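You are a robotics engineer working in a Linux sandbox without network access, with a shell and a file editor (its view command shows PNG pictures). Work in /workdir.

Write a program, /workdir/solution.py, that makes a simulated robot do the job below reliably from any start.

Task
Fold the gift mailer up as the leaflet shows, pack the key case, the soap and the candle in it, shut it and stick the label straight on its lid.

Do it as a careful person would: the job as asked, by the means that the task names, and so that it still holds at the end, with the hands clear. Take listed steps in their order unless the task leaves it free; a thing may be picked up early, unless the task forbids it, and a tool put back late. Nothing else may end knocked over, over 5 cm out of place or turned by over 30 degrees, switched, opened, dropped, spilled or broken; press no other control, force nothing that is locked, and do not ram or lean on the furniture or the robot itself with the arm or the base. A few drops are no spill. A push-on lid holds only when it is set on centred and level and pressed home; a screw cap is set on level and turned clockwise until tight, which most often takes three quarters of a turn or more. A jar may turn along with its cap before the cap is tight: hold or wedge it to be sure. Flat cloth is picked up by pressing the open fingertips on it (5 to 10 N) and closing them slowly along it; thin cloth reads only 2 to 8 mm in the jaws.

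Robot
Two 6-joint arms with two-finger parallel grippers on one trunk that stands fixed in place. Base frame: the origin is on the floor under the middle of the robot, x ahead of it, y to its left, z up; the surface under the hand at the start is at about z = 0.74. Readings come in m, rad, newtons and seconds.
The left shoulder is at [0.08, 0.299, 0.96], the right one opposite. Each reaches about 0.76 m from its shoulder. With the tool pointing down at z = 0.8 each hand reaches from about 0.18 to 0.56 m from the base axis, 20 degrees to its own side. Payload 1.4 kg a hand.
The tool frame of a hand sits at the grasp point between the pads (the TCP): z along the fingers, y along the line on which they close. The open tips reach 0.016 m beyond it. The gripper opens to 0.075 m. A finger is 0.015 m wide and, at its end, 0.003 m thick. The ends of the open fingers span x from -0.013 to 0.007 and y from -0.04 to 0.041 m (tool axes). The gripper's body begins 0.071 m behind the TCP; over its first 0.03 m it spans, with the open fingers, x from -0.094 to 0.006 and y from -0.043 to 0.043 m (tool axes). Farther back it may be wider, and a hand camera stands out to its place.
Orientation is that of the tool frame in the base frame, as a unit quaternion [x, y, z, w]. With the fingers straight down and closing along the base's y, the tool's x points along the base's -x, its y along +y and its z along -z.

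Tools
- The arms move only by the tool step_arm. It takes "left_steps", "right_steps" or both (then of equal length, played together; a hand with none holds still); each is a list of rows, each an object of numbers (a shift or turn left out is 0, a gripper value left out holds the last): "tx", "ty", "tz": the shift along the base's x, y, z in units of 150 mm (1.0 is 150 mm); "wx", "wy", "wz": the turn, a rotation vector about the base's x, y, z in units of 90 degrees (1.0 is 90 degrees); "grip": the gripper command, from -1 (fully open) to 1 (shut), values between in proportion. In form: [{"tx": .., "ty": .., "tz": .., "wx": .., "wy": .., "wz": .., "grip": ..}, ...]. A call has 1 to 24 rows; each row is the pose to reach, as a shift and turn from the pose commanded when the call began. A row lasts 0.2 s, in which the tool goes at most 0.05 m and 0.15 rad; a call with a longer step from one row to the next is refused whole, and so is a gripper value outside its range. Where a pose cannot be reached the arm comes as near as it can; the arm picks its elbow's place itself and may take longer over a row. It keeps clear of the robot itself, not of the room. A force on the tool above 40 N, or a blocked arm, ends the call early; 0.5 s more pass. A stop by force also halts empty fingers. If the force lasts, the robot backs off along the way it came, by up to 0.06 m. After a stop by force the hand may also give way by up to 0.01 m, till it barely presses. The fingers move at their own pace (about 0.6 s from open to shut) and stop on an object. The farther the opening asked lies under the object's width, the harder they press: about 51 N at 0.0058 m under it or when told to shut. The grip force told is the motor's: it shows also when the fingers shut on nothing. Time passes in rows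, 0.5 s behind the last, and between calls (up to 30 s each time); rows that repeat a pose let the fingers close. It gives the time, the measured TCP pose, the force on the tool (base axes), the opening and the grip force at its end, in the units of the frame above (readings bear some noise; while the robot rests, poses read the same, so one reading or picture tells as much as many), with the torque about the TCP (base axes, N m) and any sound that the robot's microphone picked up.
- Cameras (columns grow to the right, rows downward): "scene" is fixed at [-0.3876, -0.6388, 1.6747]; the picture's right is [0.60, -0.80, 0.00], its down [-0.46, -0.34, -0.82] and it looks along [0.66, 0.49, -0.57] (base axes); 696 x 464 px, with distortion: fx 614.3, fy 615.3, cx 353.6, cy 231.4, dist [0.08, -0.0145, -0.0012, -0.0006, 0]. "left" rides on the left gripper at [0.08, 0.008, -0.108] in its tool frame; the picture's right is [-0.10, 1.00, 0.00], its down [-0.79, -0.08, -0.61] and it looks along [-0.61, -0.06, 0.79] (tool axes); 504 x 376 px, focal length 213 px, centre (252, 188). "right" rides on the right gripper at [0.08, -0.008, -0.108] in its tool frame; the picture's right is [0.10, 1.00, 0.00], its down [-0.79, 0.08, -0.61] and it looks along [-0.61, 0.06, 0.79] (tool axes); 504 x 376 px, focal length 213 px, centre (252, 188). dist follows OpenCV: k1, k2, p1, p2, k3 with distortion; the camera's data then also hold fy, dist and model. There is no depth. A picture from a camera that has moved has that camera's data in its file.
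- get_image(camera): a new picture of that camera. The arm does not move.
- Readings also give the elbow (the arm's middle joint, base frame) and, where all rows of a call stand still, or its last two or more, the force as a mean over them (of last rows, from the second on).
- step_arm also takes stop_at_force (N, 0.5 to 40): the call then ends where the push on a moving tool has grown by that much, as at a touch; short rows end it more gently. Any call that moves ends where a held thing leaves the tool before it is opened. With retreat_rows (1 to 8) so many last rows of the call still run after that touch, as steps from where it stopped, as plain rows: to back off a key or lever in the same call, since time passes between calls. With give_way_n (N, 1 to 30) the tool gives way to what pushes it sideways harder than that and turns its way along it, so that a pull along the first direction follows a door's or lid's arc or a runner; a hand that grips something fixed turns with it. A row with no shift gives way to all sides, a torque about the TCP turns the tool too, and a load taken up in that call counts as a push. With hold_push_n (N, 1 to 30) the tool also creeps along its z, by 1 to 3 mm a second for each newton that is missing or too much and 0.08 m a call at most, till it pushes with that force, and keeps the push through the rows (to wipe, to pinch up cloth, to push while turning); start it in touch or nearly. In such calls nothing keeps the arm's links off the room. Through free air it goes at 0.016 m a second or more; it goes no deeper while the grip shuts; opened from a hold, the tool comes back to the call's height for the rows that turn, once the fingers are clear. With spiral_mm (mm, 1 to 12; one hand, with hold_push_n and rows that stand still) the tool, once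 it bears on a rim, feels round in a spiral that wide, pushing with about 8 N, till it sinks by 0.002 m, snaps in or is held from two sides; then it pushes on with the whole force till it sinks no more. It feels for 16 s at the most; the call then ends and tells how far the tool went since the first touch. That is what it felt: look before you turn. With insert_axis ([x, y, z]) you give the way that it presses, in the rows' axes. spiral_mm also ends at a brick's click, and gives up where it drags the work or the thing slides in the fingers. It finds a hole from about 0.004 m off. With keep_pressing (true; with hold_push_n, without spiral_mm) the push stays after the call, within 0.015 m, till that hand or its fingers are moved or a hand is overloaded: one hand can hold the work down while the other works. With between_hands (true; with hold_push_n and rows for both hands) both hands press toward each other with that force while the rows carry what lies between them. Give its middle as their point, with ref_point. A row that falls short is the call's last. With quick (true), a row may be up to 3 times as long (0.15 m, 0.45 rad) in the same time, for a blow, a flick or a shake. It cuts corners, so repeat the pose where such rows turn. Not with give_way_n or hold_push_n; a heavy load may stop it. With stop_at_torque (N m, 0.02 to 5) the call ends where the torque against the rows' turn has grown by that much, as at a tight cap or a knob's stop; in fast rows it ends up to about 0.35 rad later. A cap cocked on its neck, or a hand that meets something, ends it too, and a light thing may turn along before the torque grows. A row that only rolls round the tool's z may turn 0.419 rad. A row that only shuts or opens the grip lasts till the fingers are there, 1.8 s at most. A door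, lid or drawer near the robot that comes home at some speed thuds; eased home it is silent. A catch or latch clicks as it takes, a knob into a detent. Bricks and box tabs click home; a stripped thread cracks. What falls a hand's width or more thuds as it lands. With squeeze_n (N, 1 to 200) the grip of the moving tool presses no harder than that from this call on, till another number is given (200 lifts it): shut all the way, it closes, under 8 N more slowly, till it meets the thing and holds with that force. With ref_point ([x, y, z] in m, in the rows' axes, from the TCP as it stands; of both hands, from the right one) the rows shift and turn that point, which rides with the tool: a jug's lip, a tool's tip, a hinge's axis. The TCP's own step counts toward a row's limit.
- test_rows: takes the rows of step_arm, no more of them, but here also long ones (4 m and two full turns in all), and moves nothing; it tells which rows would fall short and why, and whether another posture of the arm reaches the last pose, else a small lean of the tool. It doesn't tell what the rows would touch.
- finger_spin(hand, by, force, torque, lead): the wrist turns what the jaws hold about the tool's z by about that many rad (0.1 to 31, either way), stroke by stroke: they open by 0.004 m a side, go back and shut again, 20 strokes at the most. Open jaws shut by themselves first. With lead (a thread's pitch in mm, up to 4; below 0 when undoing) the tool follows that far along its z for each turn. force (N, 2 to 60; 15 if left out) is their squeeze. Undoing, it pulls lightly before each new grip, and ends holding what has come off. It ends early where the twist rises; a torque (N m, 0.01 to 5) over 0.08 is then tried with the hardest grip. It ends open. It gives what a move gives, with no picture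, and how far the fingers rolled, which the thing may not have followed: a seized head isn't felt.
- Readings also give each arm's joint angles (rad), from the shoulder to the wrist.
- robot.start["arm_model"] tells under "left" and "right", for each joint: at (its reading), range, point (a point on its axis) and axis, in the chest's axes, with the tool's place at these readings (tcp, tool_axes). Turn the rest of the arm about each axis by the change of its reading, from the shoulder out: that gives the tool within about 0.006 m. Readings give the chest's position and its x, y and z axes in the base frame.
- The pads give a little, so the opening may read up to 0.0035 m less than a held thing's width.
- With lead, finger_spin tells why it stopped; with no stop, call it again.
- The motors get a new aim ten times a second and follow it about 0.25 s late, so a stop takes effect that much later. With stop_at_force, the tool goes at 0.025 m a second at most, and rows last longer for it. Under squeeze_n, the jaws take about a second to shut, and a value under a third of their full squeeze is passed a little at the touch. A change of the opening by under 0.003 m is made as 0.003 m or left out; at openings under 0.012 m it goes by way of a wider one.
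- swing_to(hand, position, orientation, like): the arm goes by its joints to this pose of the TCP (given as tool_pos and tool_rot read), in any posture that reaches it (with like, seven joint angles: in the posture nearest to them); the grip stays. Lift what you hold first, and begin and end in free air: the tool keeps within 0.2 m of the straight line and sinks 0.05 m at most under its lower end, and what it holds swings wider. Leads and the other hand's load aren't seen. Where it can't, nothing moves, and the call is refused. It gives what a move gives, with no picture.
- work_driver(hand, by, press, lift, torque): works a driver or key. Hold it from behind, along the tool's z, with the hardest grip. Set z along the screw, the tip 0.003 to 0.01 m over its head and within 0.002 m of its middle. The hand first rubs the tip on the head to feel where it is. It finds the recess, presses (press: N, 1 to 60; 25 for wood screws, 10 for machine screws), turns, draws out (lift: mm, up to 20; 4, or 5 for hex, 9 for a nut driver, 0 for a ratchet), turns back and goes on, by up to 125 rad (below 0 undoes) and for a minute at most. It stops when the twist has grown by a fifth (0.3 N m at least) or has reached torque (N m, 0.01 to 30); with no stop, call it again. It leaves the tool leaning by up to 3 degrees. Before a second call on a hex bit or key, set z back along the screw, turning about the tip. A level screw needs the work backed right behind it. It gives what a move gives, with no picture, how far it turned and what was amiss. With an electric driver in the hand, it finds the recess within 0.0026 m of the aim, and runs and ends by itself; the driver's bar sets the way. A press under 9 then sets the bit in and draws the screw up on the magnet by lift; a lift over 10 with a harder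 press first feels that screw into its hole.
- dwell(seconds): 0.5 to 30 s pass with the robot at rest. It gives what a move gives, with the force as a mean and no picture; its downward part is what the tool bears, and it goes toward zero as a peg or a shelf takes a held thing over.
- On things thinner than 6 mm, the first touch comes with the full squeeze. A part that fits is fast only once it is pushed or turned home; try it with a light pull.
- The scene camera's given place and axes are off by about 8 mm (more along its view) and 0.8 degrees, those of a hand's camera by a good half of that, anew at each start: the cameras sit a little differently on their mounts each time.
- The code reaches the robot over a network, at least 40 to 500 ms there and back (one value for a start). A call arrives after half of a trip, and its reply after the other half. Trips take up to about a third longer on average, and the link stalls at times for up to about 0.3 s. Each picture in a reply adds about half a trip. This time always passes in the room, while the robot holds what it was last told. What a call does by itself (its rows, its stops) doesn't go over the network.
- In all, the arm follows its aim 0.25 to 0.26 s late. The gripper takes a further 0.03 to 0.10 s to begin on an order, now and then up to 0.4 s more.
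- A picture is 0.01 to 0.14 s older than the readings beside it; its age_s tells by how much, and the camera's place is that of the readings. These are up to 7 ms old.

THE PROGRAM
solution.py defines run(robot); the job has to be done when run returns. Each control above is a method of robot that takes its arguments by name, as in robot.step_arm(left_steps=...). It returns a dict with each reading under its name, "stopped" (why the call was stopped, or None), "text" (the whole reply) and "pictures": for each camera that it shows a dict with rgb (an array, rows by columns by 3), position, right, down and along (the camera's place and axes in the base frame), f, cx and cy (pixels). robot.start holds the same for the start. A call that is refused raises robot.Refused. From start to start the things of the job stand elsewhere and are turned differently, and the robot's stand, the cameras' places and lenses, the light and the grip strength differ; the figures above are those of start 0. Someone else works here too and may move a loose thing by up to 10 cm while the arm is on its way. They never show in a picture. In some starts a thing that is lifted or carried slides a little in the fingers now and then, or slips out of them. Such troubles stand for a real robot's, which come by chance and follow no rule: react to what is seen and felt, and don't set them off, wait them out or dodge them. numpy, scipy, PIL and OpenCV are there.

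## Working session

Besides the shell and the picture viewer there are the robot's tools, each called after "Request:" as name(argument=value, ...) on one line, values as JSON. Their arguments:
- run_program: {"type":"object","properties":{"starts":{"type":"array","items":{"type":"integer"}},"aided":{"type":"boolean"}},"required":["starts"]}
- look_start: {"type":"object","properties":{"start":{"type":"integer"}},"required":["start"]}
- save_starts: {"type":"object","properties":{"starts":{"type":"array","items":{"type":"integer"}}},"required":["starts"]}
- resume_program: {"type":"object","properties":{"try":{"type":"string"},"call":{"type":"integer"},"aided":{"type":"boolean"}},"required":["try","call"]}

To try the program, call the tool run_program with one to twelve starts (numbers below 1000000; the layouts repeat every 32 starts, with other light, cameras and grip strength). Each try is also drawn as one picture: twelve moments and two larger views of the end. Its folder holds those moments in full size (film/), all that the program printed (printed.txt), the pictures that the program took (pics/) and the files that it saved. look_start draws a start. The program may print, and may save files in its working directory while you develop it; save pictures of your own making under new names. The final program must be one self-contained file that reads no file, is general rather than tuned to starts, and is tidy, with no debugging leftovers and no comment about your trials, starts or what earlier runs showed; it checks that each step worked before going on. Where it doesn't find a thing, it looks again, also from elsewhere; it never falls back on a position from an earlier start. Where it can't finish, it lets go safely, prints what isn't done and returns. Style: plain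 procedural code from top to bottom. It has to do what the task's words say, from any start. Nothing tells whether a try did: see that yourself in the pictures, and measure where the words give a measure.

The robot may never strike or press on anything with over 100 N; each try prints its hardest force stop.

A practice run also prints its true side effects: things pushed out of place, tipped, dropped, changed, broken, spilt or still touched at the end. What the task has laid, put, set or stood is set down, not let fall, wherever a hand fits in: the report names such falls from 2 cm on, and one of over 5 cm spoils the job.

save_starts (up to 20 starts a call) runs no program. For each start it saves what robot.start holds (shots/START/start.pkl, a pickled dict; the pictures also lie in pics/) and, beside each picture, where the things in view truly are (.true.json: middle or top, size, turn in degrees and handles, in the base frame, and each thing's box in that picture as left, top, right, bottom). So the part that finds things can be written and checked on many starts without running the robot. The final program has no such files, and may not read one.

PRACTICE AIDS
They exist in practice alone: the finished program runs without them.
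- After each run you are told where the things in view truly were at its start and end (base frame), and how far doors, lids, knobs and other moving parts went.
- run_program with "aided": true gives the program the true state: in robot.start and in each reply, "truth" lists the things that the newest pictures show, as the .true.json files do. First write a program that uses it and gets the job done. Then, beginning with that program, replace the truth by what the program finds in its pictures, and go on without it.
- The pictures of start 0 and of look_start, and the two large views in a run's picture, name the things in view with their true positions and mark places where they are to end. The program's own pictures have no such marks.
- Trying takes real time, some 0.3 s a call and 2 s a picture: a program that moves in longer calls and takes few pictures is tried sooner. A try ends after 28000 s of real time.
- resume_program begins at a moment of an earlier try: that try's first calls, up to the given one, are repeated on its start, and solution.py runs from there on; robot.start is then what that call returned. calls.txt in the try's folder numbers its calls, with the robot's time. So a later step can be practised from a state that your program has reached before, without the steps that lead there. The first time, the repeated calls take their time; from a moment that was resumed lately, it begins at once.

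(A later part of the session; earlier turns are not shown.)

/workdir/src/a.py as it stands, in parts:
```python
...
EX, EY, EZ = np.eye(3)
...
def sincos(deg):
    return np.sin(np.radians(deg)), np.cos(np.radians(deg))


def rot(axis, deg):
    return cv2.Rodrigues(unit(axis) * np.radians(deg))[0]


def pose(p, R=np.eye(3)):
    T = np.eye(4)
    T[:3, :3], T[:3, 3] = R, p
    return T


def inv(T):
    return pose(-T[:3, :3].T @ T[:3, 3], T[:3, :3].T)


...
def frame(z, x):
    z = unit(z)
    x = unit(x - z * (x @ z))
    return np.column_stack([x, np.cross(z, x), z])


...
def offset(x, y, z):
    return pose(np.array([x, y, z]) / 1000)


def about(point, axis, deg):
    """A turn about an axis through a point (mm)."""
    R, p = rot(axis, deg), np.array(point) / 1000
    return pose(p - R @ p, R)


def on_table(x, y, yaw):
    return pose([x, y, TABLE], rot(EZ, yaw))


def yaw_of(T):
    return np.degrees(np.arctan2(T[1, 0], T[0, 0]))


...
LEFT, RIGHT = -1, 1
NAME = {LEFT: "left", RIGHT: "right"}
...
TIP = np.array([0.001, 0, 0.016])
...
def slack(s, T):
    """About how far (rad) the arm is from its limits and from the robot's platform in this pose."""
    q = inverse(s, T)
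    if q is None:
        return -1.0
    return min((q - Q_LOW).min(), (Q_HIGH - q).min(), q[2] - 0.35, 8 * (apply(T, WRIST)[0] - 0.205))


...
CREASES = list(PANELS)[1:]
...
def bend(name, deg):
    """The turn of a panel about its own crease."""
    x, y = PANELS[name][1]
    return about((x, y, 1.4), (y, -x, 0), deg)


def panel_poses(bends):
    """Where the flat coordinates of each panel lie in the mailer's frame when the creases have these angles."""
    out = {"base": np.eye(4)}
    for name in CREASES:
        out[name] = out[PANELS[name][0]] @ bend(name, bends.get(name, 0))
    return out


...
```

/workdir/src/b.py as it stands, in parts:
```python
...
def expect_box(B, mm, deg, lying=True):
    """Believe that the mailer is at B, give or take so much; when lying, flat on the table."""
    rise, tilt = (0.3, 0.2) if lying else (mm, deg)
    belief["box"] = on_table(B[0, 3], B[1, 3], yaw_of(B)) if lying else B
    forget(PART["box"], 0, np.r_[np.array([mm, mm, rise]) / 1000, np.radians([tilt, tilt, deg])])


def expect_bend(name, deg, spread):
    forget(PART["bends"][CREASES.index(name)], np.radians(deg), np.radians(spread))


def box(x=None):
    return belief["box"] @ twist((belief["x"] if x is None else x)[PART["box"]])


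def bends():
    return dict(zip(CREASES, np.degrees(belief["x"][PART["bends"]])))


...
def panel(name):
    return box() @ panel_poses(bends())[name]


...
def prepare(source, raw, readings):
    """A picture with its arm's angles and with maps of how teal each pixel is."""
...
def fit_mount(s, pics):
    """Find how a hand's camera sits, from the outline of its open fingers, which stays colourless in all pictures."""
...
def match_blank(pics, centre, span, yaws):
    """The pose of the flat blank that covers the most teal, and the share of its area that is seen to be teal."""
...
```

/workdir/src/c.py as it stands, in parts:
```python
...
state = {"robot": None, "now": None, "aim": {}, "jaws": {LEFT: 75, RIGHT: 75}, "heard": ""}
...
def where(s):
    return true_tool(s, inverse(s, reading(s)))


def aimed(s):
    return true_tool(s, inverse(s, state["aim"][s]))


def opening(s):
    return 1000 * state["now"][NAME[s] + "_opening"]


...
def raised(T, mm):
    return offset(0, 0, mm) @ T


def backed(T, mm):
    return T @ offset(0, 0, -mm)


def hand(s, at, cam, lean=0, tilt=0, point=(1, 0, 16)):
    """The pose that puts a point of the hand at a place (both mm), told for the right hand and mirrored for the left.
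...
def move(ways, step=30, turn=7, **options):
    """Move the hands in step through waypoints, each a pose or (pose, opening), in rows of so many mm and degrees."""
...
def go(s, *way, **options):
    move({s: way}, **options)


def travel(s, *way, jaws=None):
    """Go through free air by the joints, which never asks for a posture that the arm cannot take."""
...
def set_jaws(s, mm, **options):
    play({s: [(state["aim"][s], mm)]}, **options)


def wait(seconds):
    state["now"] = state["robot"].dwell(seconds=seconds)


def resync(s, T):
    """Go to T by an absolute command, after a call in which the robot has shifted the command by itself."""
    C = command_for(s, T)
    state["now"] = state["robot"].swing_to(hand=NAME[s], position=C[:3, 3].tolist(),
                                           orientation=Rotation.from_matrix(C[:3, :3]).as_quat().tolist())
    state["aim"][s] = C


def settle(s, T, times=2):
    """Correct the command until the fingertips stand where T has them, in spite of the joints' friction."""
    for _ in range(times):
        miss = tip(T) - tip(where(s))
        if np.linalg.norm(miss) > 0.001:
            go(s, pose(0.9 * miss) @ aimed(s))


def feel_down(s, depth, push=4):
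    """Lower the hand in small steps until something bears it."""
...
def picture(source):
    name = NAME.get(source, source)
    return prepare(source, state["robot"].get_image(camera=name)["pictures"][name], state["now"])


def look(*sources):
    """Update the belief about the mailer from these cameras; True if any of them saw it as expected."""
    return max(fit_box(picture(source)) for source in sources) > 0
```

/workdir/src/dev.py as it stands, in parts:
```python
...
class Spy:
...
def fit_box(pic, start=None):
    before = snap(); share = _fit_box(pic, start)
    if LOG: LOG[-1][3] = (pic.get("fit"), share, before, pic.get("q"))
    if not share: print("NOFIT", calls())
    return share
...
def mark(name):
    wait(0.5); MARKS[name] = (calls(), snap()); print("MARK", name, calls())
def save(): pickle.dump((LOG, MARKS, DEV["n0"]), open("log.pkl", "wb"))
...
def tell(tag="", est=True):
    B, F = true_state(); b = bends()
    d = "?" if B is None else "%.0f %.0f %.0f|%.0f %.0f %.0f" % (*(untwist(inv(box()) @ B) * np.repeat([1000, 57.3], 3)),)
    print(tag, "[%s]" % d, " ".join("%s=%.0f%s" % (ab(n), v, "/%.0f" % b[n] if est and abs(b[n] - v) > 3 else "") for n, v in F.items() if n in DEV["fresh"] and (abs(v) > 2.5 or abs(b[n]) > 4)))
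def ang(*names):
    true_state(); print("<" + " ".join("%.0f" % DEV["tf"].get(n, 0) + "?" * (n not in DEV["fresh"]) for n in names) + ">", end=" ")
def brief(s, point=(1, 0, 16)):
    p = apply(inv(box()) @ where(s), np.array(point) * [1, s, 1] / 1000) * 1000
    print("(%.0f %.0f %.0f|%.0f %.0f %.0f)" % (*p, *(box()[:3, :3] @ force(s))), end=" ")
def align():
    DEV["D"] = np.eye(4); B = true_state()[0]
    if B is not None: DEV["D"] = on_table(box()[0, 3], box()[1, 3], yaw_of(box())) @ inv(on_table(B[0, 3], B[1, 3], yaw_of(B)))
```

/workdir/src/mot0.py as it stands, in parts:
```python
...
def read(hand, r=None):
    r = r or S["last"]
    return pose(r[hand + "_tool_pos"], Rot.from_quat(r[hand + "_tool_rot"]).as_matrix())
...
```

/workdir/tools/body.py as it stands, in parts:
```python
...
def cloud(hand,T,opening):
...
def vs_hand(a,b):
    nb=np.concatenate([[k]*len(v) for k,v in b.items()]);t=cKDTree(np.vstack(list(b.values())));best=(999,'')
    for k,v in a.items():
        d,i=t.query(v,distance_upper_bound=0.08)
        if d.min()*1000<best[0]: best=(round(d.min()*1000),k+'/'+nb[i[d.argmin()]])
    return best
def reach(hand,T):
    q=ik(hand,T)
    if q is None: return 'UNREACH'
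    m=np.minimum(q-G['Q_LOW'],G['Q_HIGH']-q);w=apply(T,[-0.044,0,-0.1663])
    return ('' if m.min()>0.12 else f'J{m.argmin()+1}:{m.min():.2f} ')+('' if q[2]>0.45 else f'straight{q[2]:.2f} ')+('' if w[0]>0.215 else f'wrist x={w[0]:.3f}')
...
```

```bash
cd /workdir/src; cat > d.py <<'E'

# ---------------------------------------------------------------- finding the blank

def pointing(at, toward, lean, heading):
    """A hand with its tips at a place in the room, pointing down but for a lean toward an azimuth."""
    sn, cs = sincos(toward)
    R = rot([sn, -cs, 0], lean) @ rot(EZ, heading) @ frame(-EZ, -EX)
    return pose(np.array(at) - R @ TIP, R)


def parked(s):
    return pointing([0.22, -0.45 * s, 0.98], 0, 0, -20 * s)


def expect_flat(spread=0.3):
    for name in CREASES:
        expect_bend(name, 0, spread)


def fit_blank(pic):
    start, share = match_blank([pic], box()[:2, 3], 0.06, yaw_of(box()) + np.arange(-10, 11, 2))
    return share > 0.1 and fit_box(pic, start) > 0


def survey():
    """Find the blank, and learn the errors of both arms by looking at it from several sides."""
    pics = {s: [prepare(s, state["now"]["pictures"][word], state["now"])] for s, word in NAME.items()}
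    move({s: [parked(s)] for s in NAME})
    views = [picture("scene")]
    B, share = match_blank(views, (0.42, 0.03), 0.25, np.arange(0, 360, 4))
    expect_box(B, 20, 2.5)
    expect_flat()
    for s in NAME:
        x, y = min(B[0, 3], 0.42), B[1, 3]
        for dx, dy, z, toward, lean, heading in ((0, 0.06, 0.89, 30, 15, 30), (-0.02, 0.05, 0.82, 90, 35, -20), (0, 0.03, 0.83, 40, 25, 100)):
            go(s, pointing((x + dx, y - s * dy, z), s * toward, lean, s * heading))
            pics[s].append(picture(s))
        go(s, parked(s))
        fit_mount(s, pics[s])
        views += pics[s][1:]
    fits = [fit_blank(pic) for pic in views]
    print(fits); align(); tell("survey")  #D


# ---------------------------------------------------------------- folding

def away(s):
    return box() @ hand(s, (230, -20, 200), -90, 10, -10)


def holding(s, name):
    """The hand's pose in the flat coordinates of the panel that it holds."""
    return inv(panel(name)) @ where(s)


def expect_held(s, name, grip, mm, deg, lying=False, **angles):
    for crease, (angle, spread) in angles.items():
        expect_bend(crease.replace("_", " "), angle, spread)
    expect_box(where(s) @ inv(grip) @ inv(panel_poses(bends())[name]), mm, deg, lying)


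def card_in(s):
    return 1.2 < opening(s) < 4.5


def take_flap(s):
    """Pin the blank, flick the end of a side flap up with a fingertip, get under it and grip it."""
    B = box()

    def pin(z):
        return B @ hand(-s, (0, 18, z), -60, 20, -15)

    def edge(x, z, tilt=22, lean=0):
        return box() @ hand(s, (x, 22, z), -90, lean, -tilt, (1, -12, 16))
    move({-s: [(pin(40), 0)], s: [(edge(240, 60), 24)]})
    look(-s)
    go(-s, pin(-1), step=10)
    look(s)
    go(s, edge(237, 12), edge(237, 0), step=10)
    go(s, edge(221, 0), step=1, hold_push_n=1)
    go(s, edge(221, 7), edge(239, 7), edge(237, 0), step=3)
    go(s, edge(222, 0), step=1, hold_push_n=1)
    go(s, edge(221, 20), edge(216, 32, 45, 10), edge(203, 38, 56, 20), step=4)
    resync(s, edge(203, 38, 56, 20))
    go(s, (box() @ hand(s, (200.5, 22, 38.8), -90, 20, -56), 0))
    set_jaws(s, 0)
    print("flap", opening(s))  #D
    go(-s, pin(30), B @ hand(-s, (120, -60, 130), -60, 20, -15))


WALL_GRIP = hand(RIGHT, (50, -99.5, 1.4), 0, 42, 90)


def hand_over():
    flap_grip = hand(LEFT, (208, 22, 1.4), -90, 20, -90)
    B = on_table(0.37, 0.04, -75) @ about((55, 283, 0), -EX, 45) @ about((55, 0, 0), EY, 10)
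    go(LEFT, B @ flap_grip, step=20)
    expect_flat(2)
    expect_held(LEFT, "left inner", flap_grip, 8, 4, left_outer=(0, 5), left_top=(0, 4), left_inner=(0, 4))
    travel(RIGHT, backed(B @ WALL_GRIP @ offset(0, 15, 0), 55), jaws=75)
    look("scene", RIGHT)
    tell("lifted")  #D
    G = panel("front") @ WALL_GRIP
    go(RIGHT, backed(G, 45), G)
    settle(RIGHT, G)
    set_jaws(RIGHT, 0)
    print("wall", opening(RIGHT))  #D
    A = aimed(LEFT)
    set_jaws(LEFT, 30)
    go(LEFT, backed(A, 50))
    expect_flat(2)
    expect_held(RIGHT, "front", WALL_GRIP, 4, 3, left_outer=(0, 5), left_top=(0, 4), left_inner=(0, 4))
    look("scene", LEFT)
    tell("handed")  #D


def crease_back_wall():
    """With the front wall in one hand and a wing of the lid in the other, shut the blank like a book."""
    grip, wing_grip = holding(RIGHT, "front"), hand(LEFT, (85, 192, 1.3), -90, 0, -90)
    B = raised(on_table(0.39, 0.1, -61), 247) @ about((0, 0, 0), EY, 34.5) @ about((0, 0, 0), -EX, 36)
    travel(LEFT, parked(LEFT), jaws=60)
    go(RIGHT, B @ grip)
    expect_held(RIGHT, "front", grip, 3, 1.5, front=(0, 3), back=(0, 2), lid=(0, 2))
    travel(LEFT, backed(B @ wing_grip, 150), backed(B @ wing_grip, 70))
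    look("scene", LEFT, RIGHT)
    tell("book")  #D
    G = panel("left wing") @ wing_grip
    go(LEFT, backed(G, 65), G)
    settle(LEFT, G)
    set_jaws(LEFT, 0)
    print("wing", opening(LEFT))  #D
    mark("wing")  #D
    grip, B, G = holding(RIGHT, "front"), box(), holding(LEFT, "back")

    def shut(deg):
        return B @ bend("back", deg) @ G
    for a in ((20, 40, 60), (80, 100, 120), (135, 145), (156,)):  #D
        go(LEFT, *map(shut, a), step=12); ang("front", "back", "lid", "left wing"); brief(LEFT); print()  #D
    settle(LEFT, shut(156))
    ang("front", "back", "lid", "left wing"); picture("scene")  #D
    wait(14)
    go(LEFT, *map(shut, (135, 115, 95)), step=12)
    ang("front", "back", "lid", "left wing")  #D
    set_jaws(LEFT, 50)
    go(LEFT, backed(shut(95), 75))
    expect_held(RIGHT, "front", grip, 3, 2, front=(0, 5), back=(95, 8), lid=(0, 5))
    look("scene", LEFT, RIGHT)
    tell("creased")  #D
    travel(LEFT, parked(LEFT))


def lay_down(B):
    """Set the blank down by its front wall, which bends that wall upright."""
    grip = holding(RIGHT, "front")

    def at(pitch, front, z=0):
        return raised(B, z) @ about((0, 51.5, 0), -EX, pitch) @ bend("front", front) @ grip
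    go(RIGHT, at(50, 0, 60))
    go(RIGHT, at(50, 0, 5), at(35, 25), at(20, 55), at(0, 90, 9), step=12, turn=5)
    feel_down(RIGHT, 18)
    expect_held(RIGHT, "front", grip, 6, 3, True, front=(87, 3), back=(bends()["back"], 4))
    travel(LEFT, away(LEFT))
    look("scene", LEFT)
    tell("laid")  #D

E
cat > p.py <<'E'
def run(robot):
  try:
    begin(Spy(robot)); survey(); mark("seen")
    take_flap(LEFT); mark("flap"); hand_over(); mark("handed"); crease_back_wall(); mark("creased"); lay_down(on_table(0.38, 0.04, -97)); mark("laid")
  finally: save()
E
cd ..; cat > tools/b.sh <<'E'
#!/bin/bash
# build solution.py for development: parts + dev + saved + probe
cd /workdir/src; cat a.py b.py c.py d.py $(ls e.py f.py g.py 2>/dev/null) dev.py saved.py ${1:-p.py} > ../solution.py; cd ..; python3 -m py_compile solution.py && echo built
E
cat > tools/dry.py <<'E'
import sys; sys.path.insert(0,'/workdir/tools')
import body, numpy as np, inspect, io, contextlib, pickle
from scipy.spatial.transform import Rotation as Rot
g={};exec(compile(open('/workdir/solution.py').read(),'solution.py','exec'),g);S=g['state'];out=[]
def now():
    r={'stopped':None,'text':'','truth':[],'time':0}
    for s,T in S['aim'].items():
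        h=g['NAME'][s];r.update({h+'_tool_pos':T[:3,3],h+'_tool_rot':Rot.from_matrix(T[:3,:3]).as_quat(),h+'_opening':max(S['jaws'][s]/1000,0.002),h+'_wrist_force':np.zeros(3)})
    return r
def line(): return [f.lineno for f in inspect.stack() if f.filename=='solution.py' and f.function not in('play','move','go','travel','set_jaws','settle','feel_down')][0]
def play(paths,**o):
    for s,p in paths.items():
        sl=[body.slack(s,T) for T,_ in p];k=int(np.argmin(sl))
        if sl[k]<0.08: out.append(f'line {line()} {s} slack {sl[k]:.2f} row {k+1}/{len(p)} {body.reach(s,p[k][0])}')
        for A,B in zip([S['aim'][s]]+[k[0] for k in p],[k[0] for k in p]):
            d,a=g['distance'](A,B)
            if d>0.05 or a>0.15: out.append(f'line {line()} LONG ROW {d:.3f} {a:.2f}');break
    n=len(next(iter(paths.values())));best=(999,)
    for i in sorted({*range(0,n,3),n-1}):
        T={s:paths[s][i] if s in paths else (S['aim'][s],S['jaws'][s]) for s in(-1,1)}
        if np.linalg.norm(T[-1][0][:3,3]-T[1][0][:3,3])<0.33: best=min(best,body.vs_hand(*[body.cloud(s,g['true_tool'](s,g['inverse'](s,T[s][0])),round(T[s][1]/1000,2)) for s in T]))
    if best[0]<25: out.append(f'line {line()} hands {best}')
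    for s,p in paths.items(): S['aim'][s],S['jaws'][s]=p[-1]
    S['now']=now()
class R:
    start=None;Refused=None
    def dwell(s,**k): return now()
    def swing_to(s,**k): return now()
g.update(play=play,Spy=lambda r:r)
for n in 'picture fit_box fit_blank save look tell ang brief align'.split(): g[n]=lambda *a,**k:True
r0=g['restore']
def restore(robot): r0(robot); S['now']=now()
def begin(robot):
    S['robot']=robot;S['aim']={s:g['parked'](s) for s in(-1,1)};S['now']=now()
def survey(): g['expect_box'](g['on_table'](*map(float,sys.argv[1:4] or (.353,.012,-91))),1,1)
g.update(restore=restore,begin=begin,survey=survey)
try:
    with contextlib.redirect_stdout(io.StringIO()): g['run'](R())
except Exception as e:
    import traceback;out.append('line %s %r'%([f.lineno for f in traceback.extract_tb(e.__traceback__) if f.filename=='solution.py' and f.name not in('play','move','go','travel','command_for','<listcomp>')][-1],e))
src=open('/workdir/solution.py').read().split('\n')
for o in out: print(o,'   |',src[int(o.split()[1])-1].strip()[:90])
print('dry done')
E
tools/b.sh; python3 tools/dry.py
```

```text
built
line 794 -1 slack -0.00 row 10/13 J4:-0.00     | travel(LEFT, backed(B @ wing_grip, 150), backed(B @ wing_grip, 70))
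line 815 -1 slack 0.06 row 3/3 J4:0.06     | go(LEFT, backed(shut(95), 75))
line 819 -1 slack 0.07 row 1/11 J4:0.07     | travel(LEFT, parked(LEFT))
line 828 1 slack 0.06 row 7/7 wrist x=0.212    | go(RIGHT, at(50, 0, 60))
line 829 1 slack 0.06 row 5/15 wrist x=0.212    | go(RIGHT, at(50, 0, 5), at(35, 25), at(20, 55), at(0, 90, 9), step=12, turn=5)
dry done
```

```bash
cd /workdir; ls; ls src tools; wc -l src/*.py
```

```text
__pycache__
pics
runs
shots
solution.py
src
start0
tmp
tools
src:
a.py
b.py
box.py
c.py
calib.py
d.py
dev.py
kin.py
mot.py
mot0.py
old
p.py
p1.py
p2.py
p3.py
saved.py
vis0.py

tools:
b.sh
body.py
calib1.py
calib2.py
calib3.py
ck.py
common.py
dry.py
layouts.py
m.sh
mont.py
opt.py
pics.py
stiff.py
tr.py
tv.py
  221 src/a.py
  280 src/b.py
   27 src/box.py
  169 src/c.py
  172 src/calib.py
  165 src/d.py
   60 src/dev.py
   68 src/kin.py
  122 src/mot.py
  102 src/mot0.py
    5 src/p.py
   32 src/p1.py
   20 src/p2.py
   15 src/p3.py
    1 src/saved.py
   86 src/vis0.py
 1545 total
```

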